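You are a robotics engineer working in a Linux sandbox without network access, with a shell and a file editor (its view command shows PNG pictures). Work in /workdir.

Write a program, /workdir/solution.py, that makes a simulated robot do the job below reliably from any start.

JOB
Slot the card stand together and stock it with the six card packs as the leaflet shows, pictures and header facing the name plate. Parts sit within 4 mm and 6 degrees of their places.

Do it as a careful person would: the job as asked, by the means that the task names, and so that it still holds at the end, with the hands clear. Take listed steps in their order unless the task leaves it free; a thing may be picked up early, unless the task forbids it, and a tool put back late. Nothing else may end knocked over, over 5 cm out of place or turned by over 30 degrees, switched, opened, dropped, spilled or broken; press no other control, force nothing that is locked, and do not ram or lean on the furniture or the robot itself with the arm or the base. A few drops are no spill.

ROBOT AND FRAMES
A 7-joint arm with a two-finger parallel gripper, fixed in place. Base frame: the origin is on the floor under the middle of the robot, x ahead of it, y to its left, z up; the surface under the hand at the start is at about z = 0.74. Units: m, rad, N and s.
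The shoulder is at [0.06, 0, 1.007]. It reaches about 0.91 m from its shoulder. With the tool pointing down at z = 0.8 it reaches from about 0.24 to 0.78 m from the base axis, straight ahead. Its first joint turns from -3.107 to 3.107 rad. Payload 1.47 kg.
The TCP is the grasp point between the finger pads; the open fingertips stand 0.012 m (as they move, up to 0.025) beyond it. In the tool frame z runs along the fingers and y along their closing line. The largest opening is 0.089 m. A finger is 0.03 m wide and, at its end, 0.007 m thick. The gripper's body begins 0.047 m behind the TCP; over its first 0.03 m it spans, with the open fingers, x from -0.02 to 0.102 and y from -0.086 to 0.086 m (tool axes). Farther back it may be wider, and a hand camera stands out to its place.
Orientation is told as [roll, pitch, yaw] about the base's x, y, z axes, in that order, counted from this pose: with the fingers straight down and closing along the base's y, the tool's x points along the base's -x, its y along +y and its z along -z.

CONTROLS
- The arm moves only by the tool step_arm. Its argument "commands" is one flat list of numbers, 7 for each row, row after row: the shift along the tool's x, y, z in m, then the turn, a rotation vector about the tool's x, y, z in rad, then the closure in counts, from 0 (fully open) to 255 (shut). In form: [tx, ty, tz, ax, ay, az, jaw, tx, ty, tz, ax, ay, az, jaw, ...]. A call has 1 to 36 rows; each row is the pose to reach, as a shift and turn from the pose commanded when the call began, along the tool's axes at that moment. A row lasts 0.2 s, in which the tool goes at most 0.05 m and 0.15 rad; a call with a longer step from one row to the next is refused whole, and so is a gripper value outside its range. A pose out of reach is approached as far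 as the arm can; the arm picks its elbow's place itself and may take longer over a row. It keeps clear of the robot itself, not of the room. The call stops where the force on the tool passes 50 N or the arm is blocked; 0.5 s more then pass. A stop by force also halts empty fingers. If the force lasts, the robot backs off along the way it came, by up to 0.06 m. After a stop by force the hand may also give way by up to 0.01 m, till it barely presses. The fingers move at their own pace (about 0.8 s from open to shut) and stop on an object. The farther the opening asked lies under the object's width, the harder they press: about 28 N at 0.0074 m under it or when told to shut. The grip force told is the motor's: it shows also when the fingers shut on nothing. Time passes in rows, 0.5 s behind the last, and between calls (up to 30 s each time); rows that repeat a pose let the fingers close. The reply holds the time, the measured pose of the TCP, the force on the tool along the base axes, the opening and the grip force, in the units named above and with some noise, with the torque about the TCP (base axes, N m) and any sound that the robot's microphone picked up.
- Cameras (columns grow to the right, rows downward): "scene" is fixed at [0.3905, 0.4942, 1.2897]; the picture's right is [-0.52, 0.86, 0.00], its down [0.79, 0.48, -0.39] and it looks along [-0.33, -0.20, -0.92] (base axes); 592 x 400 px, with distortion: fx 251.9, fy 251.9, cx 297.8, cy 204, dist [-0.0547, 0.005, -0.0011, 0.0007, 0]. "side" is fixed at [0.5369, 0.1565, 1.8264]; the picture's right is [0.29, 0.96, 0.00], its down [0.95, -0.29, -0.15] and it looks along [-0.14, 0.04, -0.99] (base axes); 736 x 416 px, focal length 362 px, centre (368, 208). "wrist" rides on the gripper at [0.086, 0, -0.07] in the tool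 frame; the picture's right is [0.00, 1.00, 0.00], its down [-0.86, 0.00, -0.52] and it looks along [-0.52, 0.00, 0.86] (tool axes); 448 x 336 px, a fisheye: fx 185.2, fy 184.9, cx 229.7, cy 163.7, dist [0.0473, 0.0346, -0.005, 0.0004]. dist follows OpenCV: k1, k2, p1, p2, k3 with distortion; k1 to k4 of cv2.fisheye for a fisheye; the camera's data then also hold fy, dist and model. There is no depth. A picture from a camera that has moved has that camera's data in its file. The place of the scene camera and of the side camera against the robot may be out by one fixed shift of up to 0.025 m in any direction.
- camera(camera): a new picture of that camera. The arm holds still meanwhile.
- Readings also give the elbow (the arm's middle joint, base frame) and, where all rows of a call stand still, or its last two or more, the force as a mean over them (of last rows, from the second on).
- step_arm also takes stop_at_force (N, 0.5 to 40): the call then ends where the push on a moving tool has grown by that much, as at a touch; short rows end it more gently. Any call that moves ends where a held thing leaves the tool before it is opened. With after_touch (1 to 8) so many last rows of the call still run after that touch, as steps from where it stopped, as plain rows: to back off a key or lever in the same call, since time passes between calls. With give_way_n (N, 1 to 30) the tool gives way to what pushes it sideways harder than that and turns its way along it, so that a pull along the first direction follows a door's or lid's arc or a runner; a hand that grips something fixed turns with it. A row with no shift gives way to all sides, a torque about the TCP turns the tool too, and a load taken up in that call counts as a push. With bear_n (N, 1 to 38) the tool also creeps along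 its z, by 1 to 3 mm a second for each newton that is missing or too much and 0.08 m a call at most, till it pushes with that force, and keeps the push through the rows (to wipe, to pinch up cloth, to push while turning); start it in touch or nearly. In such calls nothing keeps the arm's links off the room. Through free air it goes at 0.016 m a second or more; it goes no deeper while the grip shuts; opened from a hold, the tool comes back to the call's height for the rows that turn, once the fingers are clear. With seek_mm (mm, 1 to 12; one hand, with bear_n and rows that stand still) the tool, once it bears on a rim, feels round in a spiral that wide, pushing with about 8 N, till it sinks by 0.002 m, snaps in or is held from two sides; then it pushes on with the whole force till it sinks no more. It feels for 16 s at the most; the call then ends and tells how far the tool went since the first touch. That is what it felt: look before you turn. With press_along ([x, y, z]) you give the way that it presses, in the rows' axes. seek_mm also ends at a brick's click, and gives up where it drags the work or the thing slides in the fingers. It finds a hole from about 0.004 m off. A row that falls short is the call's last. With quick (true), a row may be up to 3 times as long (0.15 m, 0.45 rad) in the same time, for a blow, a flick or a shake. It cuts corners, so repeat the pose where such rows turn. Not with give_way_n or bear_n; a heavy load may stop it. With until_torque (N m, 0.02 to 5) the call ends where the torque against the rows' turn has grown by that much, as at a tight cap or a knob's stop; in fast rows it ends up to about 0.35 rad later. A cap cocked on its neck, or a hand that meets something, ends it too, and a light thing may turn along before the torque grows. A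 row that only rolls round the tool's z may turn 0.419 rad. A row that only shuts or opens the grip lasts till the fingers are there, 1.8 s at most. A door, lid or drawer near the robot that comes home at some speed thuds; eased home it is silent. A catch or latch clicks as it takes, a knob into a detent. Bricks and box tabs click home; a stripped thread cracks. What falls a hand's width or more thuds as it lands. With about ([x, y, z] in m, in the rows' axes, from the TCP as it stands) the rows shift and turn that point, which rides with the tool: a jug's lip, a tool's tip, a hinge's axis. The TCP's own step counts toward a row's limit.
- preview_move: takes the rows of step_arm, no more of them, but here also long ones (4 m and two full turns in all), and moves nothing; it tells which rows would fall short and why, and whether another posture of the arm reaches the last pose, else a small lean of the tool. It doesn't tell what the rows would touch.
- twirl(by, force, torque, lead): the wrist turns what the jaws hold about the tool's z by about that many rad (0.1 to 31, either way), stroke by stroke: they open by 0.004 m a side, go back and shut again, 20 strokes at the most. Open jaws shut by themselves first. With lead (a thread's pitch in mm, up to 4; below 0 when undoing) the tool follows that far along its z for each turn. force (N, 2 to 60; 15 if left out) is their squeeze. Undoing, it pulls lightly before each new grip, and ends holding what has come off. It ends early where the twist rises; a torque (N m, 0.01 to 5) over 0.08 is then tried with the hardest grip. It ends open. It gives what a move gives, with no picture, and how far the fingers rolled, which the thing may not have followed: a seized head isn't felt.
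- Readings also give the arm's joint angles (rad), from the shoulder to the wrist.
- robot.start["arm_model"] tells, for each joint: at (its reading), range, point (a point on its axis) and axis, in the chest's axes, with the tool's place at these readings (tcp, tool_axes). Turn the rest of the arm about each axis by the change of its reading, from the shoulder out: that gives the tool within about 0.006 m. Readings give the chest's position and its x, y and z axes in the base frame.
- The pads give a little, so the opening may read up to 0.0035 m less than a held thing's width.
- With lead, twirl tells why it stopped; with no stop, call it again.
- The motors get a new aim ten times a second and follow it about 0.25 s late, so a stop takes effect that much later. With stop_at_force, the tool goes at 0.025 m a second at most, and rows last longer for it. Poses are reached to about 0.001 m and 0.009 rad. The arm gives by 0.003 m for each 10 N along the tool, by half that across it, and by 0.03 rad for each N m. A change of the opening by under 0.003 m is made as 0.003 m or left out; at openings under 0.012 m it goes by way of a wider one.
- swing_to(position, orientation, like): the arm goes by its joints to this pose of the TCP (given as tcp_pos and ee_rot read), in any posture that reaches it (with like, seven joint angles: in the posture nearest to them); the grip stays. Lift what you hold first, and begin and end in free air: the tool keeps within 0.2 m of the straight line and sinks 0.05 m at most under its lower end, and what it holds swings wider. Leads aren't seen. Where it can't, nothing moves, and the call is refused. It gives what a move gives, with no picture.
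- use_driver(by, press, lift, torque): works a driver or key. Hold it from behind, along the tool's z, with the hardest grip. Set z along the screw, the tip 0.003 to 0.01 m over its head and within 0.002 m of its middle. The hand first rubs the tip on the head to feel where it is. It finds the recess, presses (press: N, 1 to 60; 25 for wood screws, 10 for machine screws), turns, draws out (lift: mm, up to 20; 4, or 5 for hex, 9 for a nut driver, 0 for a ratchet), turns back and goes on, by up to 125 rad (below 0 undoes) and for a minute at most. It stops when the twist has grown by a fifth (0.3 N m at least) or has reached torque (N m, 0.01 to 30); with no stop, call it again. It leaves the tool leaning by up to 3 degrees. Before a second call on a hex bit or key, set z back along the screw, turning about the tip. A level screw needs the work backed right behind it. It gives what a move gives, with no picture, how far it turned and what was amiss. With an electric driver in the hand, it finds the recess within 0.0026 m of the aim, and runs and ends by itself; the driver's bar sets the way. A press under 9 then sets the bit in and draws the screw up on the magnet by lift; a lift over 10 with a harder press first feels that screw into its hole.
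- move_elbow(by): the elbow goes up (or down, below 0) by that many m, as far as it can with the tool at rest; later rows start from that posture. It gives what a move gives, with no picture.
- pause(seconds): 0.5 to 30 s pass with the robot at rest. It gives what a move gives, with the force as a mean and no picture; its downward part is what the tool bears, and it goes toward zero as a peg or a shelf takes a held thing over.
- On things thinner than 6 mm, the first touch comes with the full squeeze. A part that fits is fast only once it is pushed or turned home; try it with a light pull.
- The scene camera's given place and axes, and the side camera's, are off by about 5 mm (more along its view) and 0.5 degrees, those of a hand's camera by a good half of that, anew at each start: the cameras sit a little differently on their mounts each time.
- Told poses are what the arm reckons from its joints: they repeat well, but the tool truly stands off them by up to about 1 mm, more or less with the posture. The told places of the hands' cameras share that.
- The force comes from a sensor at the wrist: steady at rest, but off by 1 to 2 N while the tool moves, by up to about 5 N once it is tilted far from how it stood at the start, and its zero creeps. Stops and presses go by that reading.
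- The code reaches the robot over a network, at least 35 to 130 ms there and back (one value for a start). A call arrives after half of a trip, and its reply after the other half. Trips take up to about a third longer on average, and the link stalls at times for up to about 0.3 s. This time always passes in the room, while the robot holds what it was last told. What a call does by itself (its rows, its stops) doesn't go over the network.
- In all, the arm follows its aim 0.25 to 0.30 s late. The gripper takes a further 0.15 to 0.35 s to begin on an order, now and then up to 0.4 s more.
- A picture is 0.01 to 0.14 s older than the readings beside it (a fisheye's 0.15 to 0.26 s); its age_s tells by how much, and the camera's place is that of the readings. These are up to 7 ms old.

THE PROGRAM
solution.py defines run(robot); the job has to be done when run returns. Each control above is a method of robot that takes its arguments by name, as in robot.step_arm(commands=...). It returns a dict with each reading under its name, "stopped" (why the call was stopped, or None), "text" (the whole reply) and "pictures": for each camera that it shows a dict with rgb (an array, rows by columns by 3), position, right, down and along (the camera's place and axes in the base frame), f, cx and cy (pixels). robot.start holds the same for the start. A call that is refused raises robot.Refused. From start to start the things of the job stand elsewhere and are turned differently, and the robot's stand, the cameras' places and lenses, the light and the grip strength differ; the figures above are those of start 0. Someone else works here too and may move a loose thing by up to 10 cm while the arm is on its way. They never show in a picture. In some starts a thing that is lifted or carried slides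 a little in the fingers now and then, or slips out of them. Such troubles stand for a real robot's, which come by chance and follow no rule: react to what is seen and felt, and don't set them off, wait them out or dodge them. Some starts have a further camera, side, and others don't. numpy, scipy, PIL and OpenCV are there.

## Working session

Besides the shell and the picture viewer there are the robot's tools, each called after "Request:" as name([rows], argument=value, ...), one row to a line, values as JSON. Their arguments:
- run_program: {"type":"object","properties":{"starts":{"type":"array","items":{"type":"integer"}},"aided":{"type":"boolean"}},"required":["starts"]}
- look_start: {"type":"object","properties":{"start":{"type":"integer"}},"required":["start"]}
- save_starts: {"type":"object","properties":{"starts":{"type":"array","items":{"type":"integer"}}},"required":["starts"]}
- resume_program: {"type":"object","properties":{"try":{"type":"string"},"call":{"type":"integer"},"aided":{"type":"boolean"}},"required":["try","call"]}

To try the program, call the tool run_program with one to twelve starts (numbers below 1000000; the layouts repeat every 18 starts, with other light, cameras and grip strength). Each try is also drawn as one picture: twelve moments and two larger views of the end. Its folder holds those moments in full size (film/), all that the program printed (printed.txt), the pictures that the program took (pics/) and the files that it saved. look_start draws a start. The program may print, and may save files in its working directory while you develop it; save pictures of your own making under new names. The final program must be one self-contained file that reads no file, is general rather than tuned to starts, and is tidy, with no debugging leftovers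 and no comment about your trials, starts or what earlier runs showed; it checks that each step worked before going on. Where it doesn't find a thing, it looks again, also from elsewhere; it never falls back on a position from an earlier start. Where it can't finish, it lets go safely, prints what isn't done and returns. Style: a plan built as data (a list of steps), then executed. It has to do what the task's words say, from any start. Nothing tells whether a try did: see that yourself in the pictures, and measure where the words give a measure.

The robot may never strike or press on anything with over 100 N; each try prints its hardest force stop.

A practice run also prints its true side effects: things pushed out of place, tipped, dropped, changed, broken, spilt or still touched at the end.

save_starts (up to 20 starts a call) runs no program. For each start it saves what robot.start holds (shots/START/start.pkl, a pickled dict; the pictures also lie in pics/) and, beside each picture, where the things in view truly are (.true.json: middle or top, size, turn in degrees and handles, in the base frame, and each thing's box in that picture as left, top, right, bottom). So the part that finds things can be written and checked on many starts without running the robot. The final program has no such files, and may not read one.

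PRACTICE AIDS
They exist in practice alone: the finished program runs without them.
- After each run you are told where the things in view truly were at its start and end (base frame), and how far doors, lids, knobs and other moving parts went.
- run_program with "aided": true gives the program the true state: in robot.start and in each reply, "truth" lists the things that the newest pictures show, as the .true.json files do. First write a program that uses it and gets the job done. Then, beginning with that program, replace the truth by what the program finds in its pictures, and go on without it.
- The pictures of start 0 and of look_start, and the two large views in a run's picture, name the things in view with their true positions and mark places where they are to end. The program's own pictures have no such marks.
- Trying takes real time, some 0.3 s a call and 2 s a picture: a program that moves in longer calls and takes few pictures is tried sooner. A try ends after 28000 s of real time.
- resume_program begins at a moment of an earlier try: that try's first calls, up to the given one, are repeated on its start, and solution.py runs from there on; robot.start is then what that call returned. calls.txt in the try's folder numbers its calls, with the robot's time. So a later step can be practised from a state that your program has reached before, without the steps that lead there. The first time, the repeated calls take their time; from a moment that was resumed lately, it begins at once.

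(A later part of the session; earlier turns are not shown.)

```bash
cd /workdir; cat src/h_plan.py src/j_worker.py
```

```text
# ---------------------------------------------------------------- the plan

# place: in mm from the middle of the plinth's top, with the name plate towards -y.
# aim: how far from that place to steer. way: where the part pauses on its way down, from the aim.
Step = namedtuple("Step", "action part place aim way reversible", defaults=("", None, (0, 0, 0), (), False))
TIERS = (("rose", 35, 74), ("sunflower", 0, 40), ("strawberry", -35, 6))
FITTINGS = [
    Step("install", "left side", (-85, 0, -11), way=((0, 0, 22),)),
    Step("install", "right side", (85, 0, -11), way=((0, 0, 22),)),
    Step("install", "low rail", (0, -52.5, 2.7), way=((0, 0, 39),), reversible=True),
    Step("install", "tall rail", (0, -17.5, 2.7), way=((0, 0, 73),), reversible=True),
    Step("install", "tall rail", (0, 17.5, 36.7), way=((0, 0, 73),), reversible=True),
    Step("install", "header", (0, 52.5, 70.7), way=((0, 0, 73),)),
    *(Step("install", "shelf", (0, y, z), (0, 0.8, 0), ((0, -28, 76), (0, -5, 44), (0, 0, 42)), reversible=True)
      for _, y, z in TIERS),
    *(Step("install", f"{kind} pack", (42 * side, y, z + 43), (1.5 * side, 0, 2.5), ((0, -30, 62), (0, 0, 62)))
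      for kind, y, z in TIERS for side in (-1, 1)),
]
PLAN = [Step("survey"), Step("gather"), *FITTINGS, Step("inspect")]


# ---------------------------------------------------------------- handling the parts

RELEASED = give(1.2, 1.2, 2, 1, 1, 0.8)
NUDGES = ((0, 0), (0, 0), (0.9, 0), (-0.9, 0), (0, 1), (0, -1), (0.9, 1), (-0.9, -1), (0.9, -1), (-0.9, 1))
WIDE_NUDGES = [(0, y) for y in (0, 0, 1, -1, 2, -2, 3, -3)]


class Worker(Watcher):
    """Carries out the steps of the plan."""

    def __init__(self, robot):
        super().__init__(robot)
        self.grip = self.origin = self.focus = None
        self.redone, self.failed = [], []

    # ------------------------------------------------------------ what to do next

    def to_come(self, steps):
        """The parts that these steps will add to the stand."""
        return [Body(step.part, SHAPES[step.part], self.place(step)) for step in steps if step not in self.placed]

    def goals(self, step, room):
        """The spots in the stand that would do for a step."""
        stand, shape = self.plinth.pose, SHAPES[step.part]
        way = [stand[:3, :3] @ offset * MM for offset in step.way]
        aim = self.place(step) @ shift(*np.multiply(step.aim, MM))
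        back = stand[:3, 1] * (1 if shape in STANCES else 4)
        return [Spot(room, shape, aim @ flip, way, back=back) for flip in FLIPS[:1 + step.reversible]]

    def start(self, body, *without):
        """Where a part rests, as a spot to take it from. Grips that have failed on it cost more."""
        spot, widths = Spot(self.room(body, *without), body.shape, body.pose, taking=True), GRIPS[body.shape][1]
        for grip in (grip for other, grip in self.failed if other is body):
            spot.guess += 0.7 * (widths == widths[grip]) + 1.5 * (np.arange(len(widths)) == grip)
        return spot

    def stops(self, room, shape, *keep_off):
        """All stopovers for a part that are clear of these spaces."""
        stops = fixture_stops(room, shape, self.rack) + mat_stops(room, shape, self.bench.pose)
        stops += fixture_stops(room, shape, self.plinth)
        return [stop for stop in stops if all(stop[0].itself.gap(*space) > 0.018 for space in keep_off)]

    def in_the_way(self, steps):
        """The loose parts that lie where these steps are to put theirs."""
        parts = self.to_come(steps)
        return [body for body in self.loose() if parts and Room(parts).gap(body.pose, body.shape.boxes) < 0.005]

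    def step_for(self, body):
        return next(step for step in FITTINGS if step.part == body.name and step not in self.placed)

    def aside(self, body, *keep_off):
        """The move by which a part is best set aside for later, clear of these spaces, or None."""
        step, start = self.step_for(body), self.start(body)
        later = Room(start.room.bodies + self.to_come(FITTINGS[:FITTINGS.index(step)]))
        goals = self.goals(step, later)
        grip, goal = plan_grip(start, goals, lambda: self.stops(later, body.shape, *keep_off), direct=False)
        if goal is None and not self.placed and body.shape not in STANCES:
            tops = [self.plinth.pose @ turn(Z, yaw * DEG) @ RESTS[body.shape][0] for yaw in range(0, 360, 15)]
            grip, goal = best_grip(start, [Spot(start.room, body.shape, top) for top in tops])[1:]
        return goal and (self.shift_part, body, grip, goal, None)

    def moves(self, step):
        """The moves that would bring a step nearer, best first. A move is a method and its arguments."""
        yield from (self.aside(body) for body in self.in_the_way([step]) if body.name != step.part)
        options = []
        for body in self.things:
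            if body.name == step.part and body not in self.placed.values():
                start = self.start(body)
                goals, distance = self.goals(step, start.room), np.linalg.norm(body.pose[:3, 3] - SHOULDER)
                urgent = body in self.in_the_way(FITTINGS) or body.pose[2, 2] < 0.99
                options.append((min(best_grip(start, goals)[0], 20) + distance - 30 * urgent, body, start, goals))
        options.sort(key=lambda option: option[0])
        for _, body, start, goals in options:
            grip, goal = plan_grip(start, goals, lambda: self.stops(start.room, body.shape))
            yield goal and (self.shift_part, body, grip, goal, step if goal in goals else None)
        for (_, body, _, _), other in itertools.product(options, self.things):
            near = apart(body.pose, other.pose)[0] < 0.3
            if near and other.shape in GRIPS and other not in (body, *self.placed.values()):
                yield from self.unblock(body, [other])
        for body in (body for body in self.loose() if body.name == step.part):
            yield from self.way_out(body)

    def make_room(self, others, width, *tools):
        """Moves that take some of these parts out of the space that hand and arm need at these poses."""
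        spaces = [space for tool in tools for space in [(tool, hand_boxes(width)), *arm_links(tool)]]
        return (self.aside(other, *spaces) for other in others
                if min(Room([other]).gap(*space) for space in spaces) < 0.014)

    def unblock(self, body, others):
        """Moves that make room for a grip which would fit a part if it were not for these others."""
        freed = self.start(body, *others)
        goals = self.goals(self.step_for(body), freed.room)
        grip, goal = plan_grip(freed, goals, lambda: self.stops(freed.room, body.shape))
        if goal:
            tools = freed.tools[grip], freed.tools[grip] @ STAND_OFF, goal.tools[grip]
            yield from self.make_room(others, opening(GRIPS[body.shape][1][grip]), *tools)

    def way_out(self, body):
        """For a part that no grip fits: a push after which one does, else moves that make room for a grip or a push."""
        for others in ([], [other for other in self.loose() if other is not body]):
            yield from self.unblock(body, others) if others else ()
            room = self.room(body, *others)
            goals, stops = self.goals(self.step_for(body), room), self.stops(room, body.shape)
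            for spot, first, last in pushes(room, body):
                if plan_grip(spot, goals, stops.copy)[1]:
                    yield from self.make_room(others, 0.004, first, last)
                    yield not others and (self.push, body, first, last)
                    break

    def advance(self, moves):
        """Makes the first of these moves. Tells whether there was one."""
        for action, *arguments in filter(None, moves):
            action(*arguments)
            return True
        return False

    # ------------------------------------------------------------ one move

    def confirm(self, body):
        """Measures a part that is about to be taken, and checks the others in view. Gives the picture."""
        for _ in range(3):
            before = body.pose
            picture, found = self.measure({body: looseness(body)})
            for other in [body, *self.loose()]:
                if amiss(found[other], 0.6 if other is body else 0.45):
                    self.focus = other.pose[:3, 3]
                    self.lose(other)
                    raise Trouble(f"the {other.name} is not where it was")
            if apart(before, body.pose)[0] < 0.003:
                break
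        return picture

    def take(self, body, grip):
        """Picks a part up. Leaves it, and gives False, if it turns out to stand another way round."""
        arm, (pose, width, _) = self.arm, (column[grip] for column in GRIPS[body.shape])
        self.focus = body.pose[:3, 3]
        self.spread(opening(width))
        self.go(body.pose @ pose @ STAND_OFF)
        picture = self.confirm(body)
        if self.read([picture], body):
            return False
        arm.move(body.pose @ pose @ shift(z=-0.03))
        touched = arm.feel(body.pose @ pose, 6)
        miss = untwist(inverse(body.pose @ pose) @ arm.tool)
        self.held, self.grip, self.origin = body, grip, body.pose
        body.local, body.parent = inverse(pose @ twist(miss * (1, 0, 1, 0, 1, 0))), picture.hand
        if touched:
            raise Trouble(f"the fingers met something on their way to the {body.name}")
        arm.open_to(max(0.0, width - (0.006 if body.shape is PACK else 0.008)))
        gripped = max(0.0015, width - 0.0052) < arm.width < width + 0.002
        if not gripped or amiss(self.measure({body: self.slack(0, 0.4)})[1][body], 0.5):
            raise Trouble(f"the fingers missed the {body.name}")
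        arm.holding = arm.width
        if arm.feel(shift(z=0.018) @ arm.aim, 12):
            raise Trouble(f"the {body.name} is caught")
        return True

    def slack(self, slide, swing):
        """The give of the held part in the fingers, if it may have slid down and swung by so many mm and degrees."""
        axes = self.held.local[:3, :3]
        closing, down = np.abs(axes[1]), np.abs((self.arm.tool[2, :3] * (1, 0, 1)) @ axes)
        return give(*(0.8 - 0.3 * closing + slide * down + (swing - 0.4) * (1 - closing)),
                    *(0.4 + (swing - 0.4) * (0.3 + 0.7 * closing)))

    def measure_load(self):
        """Measures the held part against the stand. It counts as swung only if that fits the picture clearly better."""
        body = self.held
        picture, found = self.measure({self.plinth: STANDING, body: self.slack(2, 0.4)})
        steady, seat = share(found[body]), body.local
        swung = share(fit([picture], [body], self.things, {body: self.slack(4, 4)})[body])
        if swung < max(steady + 0.15, 0.7):
            body.local = seat
            if amiss(found[body], 0.4):
                raise Trouble(f"the {body.name} has shifted in the fingers")

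    def put(self, goal, step=None):
        """Sets the held part down: in the stand if a step is given, else on a stopover."""
        arm, body, anchor = self.arm, self.held, self.plinth if step else self.bench
        seat, width = inverse(anchor.pose) @ goal.pose, GRIPS[body.shape][1][self.grip]

        def tool_at(offset):
            return shift(*offset) @ anchor.pose @ seat @ inverse(body.local)

        def goes_down(nudge):
            for k, offset in enumerate(goal.way):
                if k and arm.feel(tool_at(offset + nudge), 5):
                    return False
                if k < 2:
                    self.measure_load()
                    arm.move(tool_at(offset + nudge), 0.03)
            room, ends = self.room(body), [tool_at(nudge - sink * Z) for sink in np.arange(6, -8, -1) * MM]
            arm.feel(next((end for end in ends if room.gap(end, hand_boxes(width), 0.004) > 0), ends[-1]), 5, 0.02)
            return arm.tool[2, 3] - tool_at(nudge)[2, 3] < min(0.011, goal.way[0][2] / 3.5)

        self.go(tool_at(goal.way[0]), 0.1)
        self.focus = goal.pose[:3, 3]
        for nudge in NUDGES if step else WIDE_NUDGES:
            if goes_down(anchor.pose[:3, :2] @ nudge * MM):
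                break
            arm.move(shift(z=tool_at(goal.way[0])[2, 3] - arm.aim[2, 3]) @ arm.aim, 0.04)
        else:
            raise Trouble(f"the {body.name} does not go in")
        arm.open_to(opening(width, True))
        self.held = None
        body.put(anchor.pose @ seat, self.plinth if step else None)
        if step:
            self.placed[step] = body
        arm.move(arm.aim @ STAND_OFF, 0.05)
        picture, found = self.measure({self.plinth: STANDING, body: RELEASED if step else looseness(body)})
        if amiss(found[body], 0.5 if step else 0.65) or step and not self.in_place(step, body, *TOLERANCE):
            self.review(self.take_stock(self.focus), [step])
        elif self.read([picture], body):
            self.review([], [step])

    def shift_part(self, body, grip, goal, step):
        """Carries out one move, and remembers the grip if it fails."""
        try:
            if self.take(body, grip):
                self.put(goal, step)
        except Trouble:
            self.failed += [(body, grip)] if self.held else []
            raise

    def push(self, body, first, last):
        """Slides a part along with the shut fingers, and looks where it has got to."""
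        arm = self.arm
        self.focus = body.pose[:3, 3]
        self.spread(0.004)
        self.go(shift(z=0.04) @ first)
        self.confirm(body)
        if arm.feel(first, 5):
            raise Trouble(f"the fingers met something on their way to the {body.name}")
        arm.feel(last, 8)
        self.focus = self.focus + (arm.tool - first)[:3, 3]
        arm.move(shift(*0.005 * unit((first - last)[:3, 3]) + 0.003 * Z) @ arm.aim)
        self.lose(body)
        self.take_stock(self.focus)

    def review(self, pictures, steps):
        """Takes those of these steps as not done whose part sits badly and can be taken out again."""
        for step, body in [(step, self.placed[step]) for step in steps if step in self.placed]:
            self.read(pictures, body)
            if not self.in_place(step, body, *TOLERANCE) and body in self.movable() and self.redone.count(step) < 2:
                start = self.start(body)
                if best_grip(start, [start])[2]:
                    self.redone.append(step)
                    body.put(self.placed.pop(step).pose)

    # ------------------------------------------------------------ the steps

    def gather(self):
        """Fetches the loose parts that lie at the edge of the arm's reach or will be screened by the stand."""
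        def effort(body, bodies):
            spot = Spot(Room(bodies), body.shape, body.pose, taking=True)
            return best_grip(spot, [spot])[0] / 2

        for _ in range(8):
            fixed = [body for body in self.things if body not in self.loose()]
            screened = [body for body in self.loose()
                        if effort(body, fixed + self.to_come(FITTINGS)) > max(effort(body, fixed) + 1.5, 5)]
            far = [body for body in self.loose() if radius_of(body.pose) > 0.81]
            if not self.advance(map(self.aside, self.in_the_way(FITTINGS) + screened + far)):
                return

    def install(self, step):
        """Brings a part to its place, by way of stopovers if need be, after any earlier one that has come out."""
        for _ in range(12):
            due = next((due for due in FITTINGS[:FITTINGS.index(step) + 1] if due not in self.placed), None)
            if due is None:
                return
            if not self.advance(self.moves(due)):
                raise Trouble(f"no {due.part} can be taken")
        raise Trouble(f"the {step.part} does not get to its place")

    def inspect(self):
        """Looks the finished stand over, and mends what can be mended."""
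        self.review(self.take_stock(apply(self.plinth.pose, 0.07 * Z)), FITTINGS)
        self.install(FITTINGS[-1])

    # ------------------------------------------------------------ when something goes wrong

    def free_hand(self):
        """Puts what is held back or on a stopover, failing that straight down, and lifts the hand clear."""
        arm = self.arm
        with contextlib.suppress(*TROUBLES):
            if arm.holding:
                arm.feel(shift(z=0.03) @ arm.aim, 10)
                room, shape = self.room(self.held), self.held.shape
                spots = [Spot(room, shape, self.origin), *(put for put, _ in self.stops(room, shape))]
                self.put(min(spots, key=lambda spot: spot.cost(self.grip) + (spot is not spots[0])))
        with contextlib.suppress(*TROUBLES):
            if arm.holding:
                arm.feel(shift(z=TABLE - arm.aim[2, 3]) @ arm.aim, 5)
        if self.held:
            body, self.held = self.held, None
            body.put(arm.tool @ body.local)
            self.focus = np.r_[body.pose[:2, 3], MAT + 0.03]
            body.put(self.origin)
            self.lose(body)
        if self.grip is not None or arm.jaw:
            arm.open_to(arm.width + 0.012)
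        arm.feel(shift(z=0.05) @ arm.aim, 10)

    def attempt(self, step):
        """Carries a step out, taking stock and trying again after each trouble. Gives the last trouble, or None."""
        action, last = getattr(self, step.action), None
        for _ in range(8):
            try:
                if last:
                    self.free_hand()
                if last and step.action != "survey":
                    self.take_stock(self.plinth.pose[:3, 3] if self.focus is None else self.focus)
                return action(step) if step.part else action()
            except TROUBLES as trouble:
                last = trouble
        return last

    def withdraw(self):
        """Lets go safely of anything still held and raises the hand well clear."""
        with contextlib.suppress(*TROUBLES):
            self.free_hand()
        with contextlib.suppress(*TROUBLES):
            self.arm.follow([self.arm.aim, *arch_over(self.arm.aim, self.arm.aim, 1.05, self.arm.spin)[0]], 0.1)


def run(robot):
    worker = Worker(robot)
    for step in PLAN:
        trouble = worker.attempt(step)
        if trouble:
            print(f"Stopped at: {step.action} {step.part}".strip() + f", because {trouble}.")
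            break
    worker.withdraw()
    undone = [step.part for step in FITTINGS
              if step not in worker.placed or not worker.in_place(step, worker.placed[step], 4 * MM, 6 * DEG)]
    print("Not in place: " + ", ".join(undone) if undone else "The stand is built and stocked.")
```

```bash
cd /workdir; cat src/i_eyes.py src/b_parts.py
```

```text
# ---------------------------------------------------------------- keeping track of the bench

SWAY = give(1.2, 1.2, 0.8, 0.1, 0.1, 0.1)
MOUNTING = give(2, 2, 3, 0.3, 0.3, 0.3)
SEATED = give(0.7, 0.7, 0.4, 0.7, 0.7, 0.5)
STANDING = give(0.4, 0.4, 0, 0, 0, 0.2)
TOLERANCE = 3.2 * MM, 5 * DEG

# Where the camera goes to survey the bench, and what it looks at, in the bench's frame.
VIEWS = (((0.15, -0.22, 0.36), (0.17, -0.18, 0)), ((0.38, -0.25, 0.34), (0.33, -0.15, 0)),
         ((0.43, -0.02, 0.34), (0.33, -0.07, 0)), ((0.15, 0.04, 0.34), (0.22, -0.03, 0)),
         ((-0.12, 0.0, 0.36), (-0.12, -0.06, 0)), ((-0.31, -0.19, 0.36), (-0.24, -0.14, 0)))


def looseness(body):
    """How far a thing at rest may be from where it is thought to be."""
    return SEATED if body.parent else leeway(body, 1.5, 1.5 if settled(body) is None else 0.3)


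class Watcher:
    """Moves the hand and its camera about, and keeps a picture of the bench in mind."""

    def __init__(self, robot):
        self.arm = Arm(robot)
        self.mount = Body("camera", None, CAMERA)
        self.things, self.missing, self.placed = [], [], {}
        self.bench = self.rack = self.plinth = self.white = self.held = None
        self.rounds = itertools.cycle(((-100, 0, 100), (-70, 30, 130), (-130, -30, 70)))

    def room(self, *without):
        return Room([body for body in self.things if body not in without])

    def loose(self):
        return [body for body in self.things if body.shape in GRIPS and body.parent is None]

    def movable(self):
        """The things that may move by themselves: not the bench, nor the parts that later ones have built in."""
        built_in = [body for body in list(self.placed.values())[:-1] if body.shape is not PACK]
        return [body for body in self.things[2:] if body not in built_in]

    def go(self, pose, speed=0.14, floor=MAT + 0.085):
        """Takes the hand, with what it holds, over everything to a pose."""
        arm = self.arm
        load = [(np.eye(4), hand_boxes(round(arm.width, 3)))]
        arm.correct(arm.told)
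        if self.held:
            load.append((self.held.local, self.held.shape.boxes))
        else:
            arm.unwind()
        up, across, down = route(self.room(self.held), load, arm.aim, pose, arm.spin, floor)
        if lean_of(pose) > 30 * DEG and down:
            arm.follow([arm.aim, *up, *across], speed)
            arm.raise_elbow()
            up = across = []
        arm.follow([*up, *across, *down, pose], speed)
        arm.raise_elbow()

    def spread(self, width):
        """Sets the opening, after lifting the hand as far as that needs."""
        room, arm = self.room(), self.arm
        lifts = [shift(z=height) @ arm.aim for height in np.arange(0, 0.1, 0.01)]
        clear = next((pose for pose in lifts if room.gap(pose, hand_boxes(width)) > 0.003), lifts[0])
        if clear is not lifts[0]:
            arm.move(clear)
        arm.open_to(width)

    def look(self):
        picture = self.arm.look(self.mount)
        if self.held:
            self.held.parent = picture.hand
        return picture

    def measure(self, free):
        """Takes a picture, places the hand by all that it shows, and fits what is free."""
        picture = self.look()
        found = fit([picture], self.things[2:], self.things, {picture.hand: SWAY, **free})
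        self.arm.correct(picture.hand.pose)
        return picture, found

    def views(self, sights):
        """Pictures from these places, or from as little higher as leaves the hand room."""
        pictures, room = [], self.room()
        for eye, target, spins in sights:
            for pose in (vantage(eye + lift * Z, target, spins) for lift in np.arange(0, 0.16, 0.02)):
                if min(room.gap(pose, hand_boxes(0.004)), room.arm_gap(pose)) > 0.027:
                    self.go(pose, floor=MAT + 0.17)
                    pictures.append(self.look())
                    break
        return pictures

    def circle(self, target, spins=(-100, 0, 100)):
        """Pictures of a place from several sides."""
        bearing = np.arctan2(target[1], target[0] - SHOULDER[0])
        return self.views((target + 0.27 * Z + 0.11 * turn(Z, bearing + spin * DEG)[:3, 0], target, (spin,))
                          for spin in sorted(spins, reverse=bool(self.arm.spin > 0)))

    def tour(self, spins=range(-150, 151, 30)):
        """Pictures of the whole bench."""
        return self.views((*apply(self.bench.pose, view), spins) for view in VIEWS)

    def find_bench(self):
        """Looks down from high up till it has seen the whole mat. Gives the last picture."""
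        blue, bearing = blue_ground(self.look()), to_polar(self.arm.aim)[1]
        for swing in (0, 0, 25, -25, 60, -60, 100, -100):
            if blue.sum() > 300:
                bearing = np.arctan2(*(GROUND[blue].mean(0) - SHOULDER)[1::-1])
            eye = apply(flat(SHOULDER[0], 0, 1.2, np.clip(bearing + swing * DEG, -2.6, 2.6)), 0.44 * X)
            pose = vantage(eye, eye - Z, (0,), 0)
            self.arm.follow(sum(arch_over(self.arm.aim, pose, 1.09, self.arm.spin), []), 0.16)
            picture = self.look()
            blue |= blue_ground(picture)
            pose = mat_frame(GROUND[blue]) if blue.sum() > 2000 else None
            if pose is not None:
                self.bench = Body("bench", BENCH, pose)
                self.things = [self.bench, Body("leaflet", LEAFLET, pose @ LEAFLET_PLACE)]
                return picture
        raise Trouble("the mat is nowhere to be seen")

    def calibrate(self, pictures):
        """Fits mat, leaflet and the camera's mount together, from several guesses of how deep the camera sits."""
        bench, leaflet = self.things
        guess, fits = bench.pose, []
        for depth in (-11, -6, -1, 4, 9):
            bench.local, leaflet.local, self.mount.local = guess, guess @ LEAFLET_PLACE, CAMERA @ shift(z=depth * MM)
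            for size in (6, 3):
                free = {bench: give(size, size, yaw=size / 6), leaflet: give(size, size, size / 3, 1, 0, size / 6),
                        self.mount: MOUNTING}
                found = fit(pictures, self.things, self.things, free)
            fits.append((sum(found.values())[0].sum(), depth, bench.local, leaflet.local, self.mount.local))
        bench.local, leaflet.local, self.mount.local = max(fits)[2:]

    def adjust(self, pictures, mount=False):
        """Fits all things, and the hand in each picture, to these pictures."""
        free = {self.mount: MOUNTING} if mount else {}
        free.update({picture.hand: 0.6 * SWAY for picture in pictures})
        free.update({body: looseness(body) for body in self.movable()})
        return fit(pictures, self.things[2:], self.things, free)

    def lose(self, body):
        """Notes that a thing, with what rides on it, is not where it was."""
        self.missing.append([body] + [other for other in self.things if body in other.chain()[1:]])
        self.things = [other for other in self.things if other not in self.missing[-1]]

    def hints(self, body):
        """Where a lost thing is likely to be: where it was, and the slots and places that take it."""
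        poses = [body.pose] if body.pose[2, 3] else []
        if poses and body.shape in GRIPS:
            poses += [self.rack.pose @ slot for name, slot in RACK_SLOTS if name == body.name]
            poses += [self.place(step) for step in FITTINGS if step.part == body.name]
        return poses

    def place(self, step):
        return self.plinth.pose @ shift(*np.multiply(step.place, MM))

    def in_place(self, step, body, distance, angle):
        middle = shift(*body.shape.boxes[:, 0].mean(0))
        errors = [apart(self.place(step) @ flip @ middle, body.pose @ middle) for flip in FLIPS[:1 + step.reversible]]
        return np.less(errors, (distance, angle)).all(1).any()

    def read(self, pictures, body):
        """Sets a pack's pose right by its print. Tells whether it had been wrong."""
        change = true_turn(pictures, body, self.things) if body.shape is PACK else None
        if change is not None:
            body.local = body.local @ change
        return change is not None

    def locate(self, pictures):
        """Searches these pictures for what is missing, for as long as that finds more."""
        found = []
        while self.missing:
            sights, count = [Sight(picture, self.white, self.things) for picture in pictures], len(found)
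            for family in list(self.missing):
                body, before = family[0], family[0].pose
                if find(sights, family, self.things, self.hints(body)):
                    self.missing.remove(family)
                    self.things += family
                    found.append((body, before))
                    for sight, member in itertools.product(sights, family):
                        sight.cover(member.name, member.pose, member.shape.boxes)
                else:
                    body.put(before)
            if len(found) == count:
                break
        for body, before in found:
            pose = settled(body)
            body.put(body.pose if pose is None else pose)
            if body.shape is PACK:
                body.put(max(body.pose @ QUARTERS, key=lambda pose: pose[:3, 2] @ before[:3, 2]))
                self.read(pictures, body)

    def search(self, pictures, *targets):
        """Locates what is missing. While something is not found, looks round the targets, then over the whole bench."""
        self.locate(pictures)
        further = [functools.partial(self.circle, target, (-150, -50, 50, 150)) for target in targets]
        for more in further + [functools.partial(self.tour, spins) for spins in ((-30, 0, 30), (-120, 120))]:
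            if self.missing:
                pictures = pictures + more()
                self.locate(pictures)
        return pictures

    def survey(self):
        """Finds the bench, then the rack with its panels and the plinth, then the shelves and the packs."""
        self.arm.open_to(0.004)
        pictures = [self.find_bench(), *self.tour()]
        self.white = white_of(pictures)
        self.calibrate(pictures)
        self.rack, self.plinth = Body("rack", RACK, np.eye(4)), Body("plinth", PLINTH, np.eye(4))
        panels = [Body(name, SHAPES[name], slot, self.rack) for name, slot in RACK_SLOTS]
        self.missing = [[self.rack, *panels], [self.plinth]]
        pictures = self.search(pictures)
        if self.missing:
            raise Trouble(f"the {self.missing[0][0].name} is nowhere to be seen")
        pictures += self.circle(self.plinth.pose[:3, 3])
        self.adjust(pictures, mount=True)
        self.missing = [[Body(step.part, SHAPES[step.part], np.eye(4))]
                        for step in FITTINGS[::-1] if SHAPES[step.part] in (SHELF, PACK)]
        self.adjust(self.search(pictures), mount=True)

    def take_stock(self, target):
        """Looks round a place, finds again what has moved, and notes which parts are still in the stand.

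        The boards in the stand lie in shade: one counts as gone only if it is looked at, and then found elsewhere.
        """
        self.spread(0.004)
        pictures = self.circle(target, next(self.rounds))
        shaded = [body for body in self.placed.values() if body.shape is not PACK]
        for body, found in self.adjust(pictures).items():
            judged = body not in shaded or np.linalg.norm(body.pose[:3, 3] - target) < 0.02
            if judged and body in self.movable() and amiss(found, 0.6 if body in self.loose() else 0.45):
                self.lose(body)
        pictures = self.search(pictures, target)
        for family in [family for family in self.missing if family[0] in shaded]:
            self.missing.remove(family)
            self.things += family
        self.adjust(pictures)
        for step, body in list(self.placed.items()):
            if body not in self.things or not self.in_place(step, body, 0.008, 10 * DEG):
                body.put(self.placed.pop(step).pose)
        for step, body in itertools.product(FITTINGS, self.loose()):
            if body.name == step.part and step not in self.placed and self.in_place(step, body, *TOLERANCE):
                self.placed[step] = body
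        for body in self.placed.values():
            body.put(body.pose, self.plinth)
        return pictures

# ---------------------------------------------------------------- the robot

SHOULDER = np.array([0.06, 0.0, 1.007])
DOWN = frame(np.diag([-1.0, 1.0, -1.0]))
CAMERA = shift(0.0863, 0, -0.0687) @ turn(Y, -31.18 * DEG) @ turn(Z, 90 * DEG)
FULL_OPENING = 0.0889


def fingertip(width):
    """How far the fingertips stand beyond the TCP at an opening."""
    return np.sqrt(0.055 ** 2 - (width / 2 - 0.009) ** 2) - 0.0299


@functools.lru_cache(maxsize=64)
def hand_boxes(width):
    """The hand in the tool frame: each finger from its pad up, then body and wrist, and last the camera."""
    half, tip = width / 2 / MM, fingertip(width) / MM
    boxes = []
    for side in (1, -1):
        for wide, y, z in ((15.5, (0, 7), (39, 0)), (9, (7, 13.5), (39, 9.5)), (15.5, (0, 18), (52, 38)),
                           (13, (0, 35), (72, 51))):
            boxes.append(box((-wide, wide), (side * (half + y[0]), side * (half + y[1])), (tip - z[0], tip - z[1])))
        boxes.append(box((-8, 8), (side * 30, side * (52 + 0.78 * half)), (-85, -33 - 0.3 * half)))
    return np.array(boxes + [box((-27, 27), (-52, 52), (-90, -45)), box((-36, 36), (-52, 52), (-150, -90)),
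                             box((-58, -30), (-22, 22), (-123, -81)), box((-52, 52), (-52, 52), (-290, -150)),
                             box((70, 113), (-14, 14), (-102, -62)), box((30, 80), (-7, 7), (-135, -88))])


def reach_left(tool):
    """How much farther the arm could stretch at this pose."""
    axis = tool[..., :3, 2]
    wrist = tool[..., :3, 3] - 0.247 * axis - SHOULDER
    return 0.6488 - np.hypot((wrist * axis).sum(-1), np.linalg.norm(np.cross(wrist, axis), axis=-1) - 0.076)


WRIST_BOXES = np.array([box((-62, 125), (-70, 70), (-60, 55))])
FOREARM_BOXES = np.array([box((-330, 0), (-65, 65), (-62, 62))])
UPPER_ARM, FOREARM = 0.2977, 0.3512


def arm_links(tool):
    """Pose and boxes of the wrist and of the forearm, with the elbow up."""
    axis = tool[:3, 2]
    top = tool[:3, 3] - 0.247 * axis - SHOULDER
    outward = top
    for _ in range(3):
        across = unit(outward - axis * (outward @ axis))
        wrist = top - 0.076 * across
        span, sideways = np.linalg.norm(wrist), unit(np.cross(Z, wrist))
        bend = np.arccos(min(1, (FOREARM ** 2 + span ** 2 - UPPER_ARM ** 2) / (2 * FOREARM * span)))
        forearm, outward = (unit(wrist) * np.cos(a) + np.cross(sideways, unit(wrist)) * np.sin(a)
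                            for a in (bend, bend + 0.22))
    return [(frame(np.array([across, np.cross(axis, across), axis]).T, SHOULDER + wrist), WRIST_BOXES),
            (frame(np.array([forearm, sideways, np.cross(forearm, sideways)]).T, SHOULDER + wrist), FOREARM_BOXES)]


# ---------------------------------------------------------------- the kit (mm)

TABLE, MAT = 0.740, 0.746
PLY = (-2.5, 2.5)
SLOT_ROWS = (-52.5, -17.5, 17.5, 52.5)
STEP_TOPS = (42, 76, 110, 144)


def notch(middle, mouth, floor):
    """A slot with a chamfered mouth, as it is met going anticlockwise round a panel."""
    way = np.sign(floor - mouth)
    half = [(4.7, mouth), (3.2, mouth + 3 * way), (3.2, floor)]
    return [(middle - way * w, v) for w, v in half] + [(middle + way * w, v) for w, v in half[::-1]]


def side_shape(inward):
    outline = [(-65, 11.5), (-55, 11.5), (-55, 0), (55, 0), (55, 11.5), (65, 11.5)]
    boxes, edges = [box(PLY, (-55, 55), (0, 12))], []
    for row, top in zip(SLOT_ROWS[::-1], STEP_TOPS[::-1]):
        outline += [(min(row + 13.1, 65), top), *notch(row, top, top - 16), (max(row - 12.4, -65), top)]
        boxes.append(box(PLY, (row - 12.4, 65), (max(top - 34, 11.5), top)))
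        if top > STEP_TOPS[0]:
            boxes.append(box(PLY, (row - 17, row), (top - 34, top - 17)))
            ledge = sorted((2.5 * inward, 9.5 * inward)), (row - 28.5, row - 6.5), (top - 64, top - 59)
            boxes.append(box(*ledge))
            edges += prism(oblong(*ledge[:2]), 2, ledge[2], lambda at: abs(at[0]) > 4 and at[2] > top - 60)
    return Shape(edges + prism(outline, 0, PLY), boxes)


def panel_shape(height, depth, arch=0):
    top = [(80 * np.cos(a), height + arch * np.sin(a)) for a in np.linspace(0, np.pi, 15)] if arch else []
    outline = [(-98, 0), *notch(-85, 0, depth), *notch(85, 0, depth), (98, 0), (98, height), *top, (-98, height)]
    boxes = [box((-98, 98), PLY, (0, height))]
    boxes += [box((-x, x), PLY, (height, z - 0.3)) for x, z in top[1:7]]
    return Shape(prism([(z, x) for x, z in outline[::-1]], 1, PLY), boxes)


def block_shape(*blocks, marks=(), only=None):
    edges = [edge for x, y, z in blocks for edge in prism(oblong(x, y), 2, z, only)]
    return Shape(edges + list(marks), [box(*block) for block in blocks])


PLINTH = block_shape(((-105, 105), (-75, 75), (-18, 0)), only=lambda at: at[2] > -5 and at[1] > -70,
                     marks=[edge for x in (-85, 85) for edge in mark(oblong((x - 3.2, x + 3.2), (-56, 56)), 2, 0, 1)])
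LEFT_SIDE, RIGHT_SIDE = side_shape(1), side_shape(-1)
LOW_RAIL, TALL_RAIL, HEADER = panel_shape(38, 12.5), panel_shape(72, 46.5), panel_shape(100, 46.5, arch=25)
SHELF = block_shape(((-81, 81), (-14.4, 14.4), (0, 4)), ((-2, 2), (-14.4, 14.4), (4, 53)))
PACK = block_shape(((-38, 38), (-10, 10), (-38, 38)), marks=mark(oblong((-30.5, 30.5), (-30.5, 30.5)), 1, -10, -1))
FRONT = PACK.normals[..., 1] < -0.5
PACK.across[FRONT] = 7.5 * MM * unit(PACK.across[FRONT])
RACK = block_shape(((-60, 60), (-14, 264), (0, 18)), only=lambda at: at[2] > 10)
LEAFLET = block_shape(((-211, 211), (0, 303), (-4, 0)))

SHAPES = {"left side": LEFT_SIDE, "right side": RIGHT_SIDE, "low rail": LOW_RAIL, "tall rail": TALL_RAIL,
          "header": HEADER, "shelf": SHELF, "rose pack": PACK, "sunflower pack": PACK, "strawberry pack": PACK}

FIXTURES = PLINTH, RACK
PLYWOOD = LEFT_SIDE, RIGHT_SIDE, LOW_RAIL, TALL_RAIL, SHELF
QUARTERS = [turn(Y, k * 90 * DEG) for k in range(4)]
HALF_TURN = turn(Z, np.pi)
FLIPS = np.eye(4), HALF_TURN

# How a thing may be found on a level face.
LIES = {shape: [np.eye(4), *(turn(axis, angle * DEG) for axis in axes for angle in (-90, 90))] for shape, axes in (
    (PLINTH, ()), (RACK, ()), (PACK, [X]), (SHELF, [X]), (LOW_RAIL, [X]), (TALL_RAIL, [X]), (HEADER, [X]),
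    (LEFT_SIDE, [Y]), (RIGHT_SIDE, [Y]))}

# How a part may be set down on the mat, best first.
RESTS = {shape: LIES[shape][1:] for shape in (LEFT_SIDE, RIGHT_SIDE, LOW_RAIL, TALL_RAIL, HEADER)}
RESTS.update({SHELF: LIES[SHELF], PACK: LIES[PACK] + QUARTERS[1:]})
RESTS = {shape: [shift(*-apply(lie, shape.points.mean(0))[:2], -lowest(lie, shape.boxes)) @ lie for lie in lies]
         for shape, lies in RESTS.items()}

# How a panel can stand in a slot of the rack.
STANCES = {shape: [np.eye(4), *(shift(z=0.098) @ QUARTERS[k] @ shift(z=-height / 2) for k in (1, 3))]
           for shape, height in ((LOW_RAIL, 0.038), (TALL_RAIL, 0.072), (HEADER, 0.1))}
STANCES.update({shape: [turn(Z, -90 * DEG), turn(Z, -90 * DEG) @ shift(z=0.065) @ turn(X, -90 * DEG) @ shift(z=-0.072)]
                for shape in (LEFT_SIDE, RIGHT_SIDE)})

# The panels as they are packed, in the frame of the rack, whose origin lies on the mat under the first slot.
RACK_SLOTS = [(name, flat(0, y * MM, 0.006, yaw * DEG)) for name, y, yaw in (
    ("low rail", 0, 0), ("tall rail", 45, 0), ("tall rail", 90, 0),
    ("left side", 140, -90), ("right side", 195, -90), ("header", 250, 0))]

# The bench, in a frame on the middle of the mat: mat, table and the bounds of the working space.
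BENCH = block_shape(((-389, 389), (-284, 284), (-6, 0)), ((-670, 620), (-300, 590), (-50, -6)),
                    ((650, 700), (-900, 900), (0, 900)), only=lambda at: at[2] > -1 and at[0] < 400)
MAT_SIZE = 2 * BENCH.boxes[0, 1, :2]
LEAFLET_PLACE = shift(0, 0.0843, 0.0036) @ turn(X, 60 * DEG)
```

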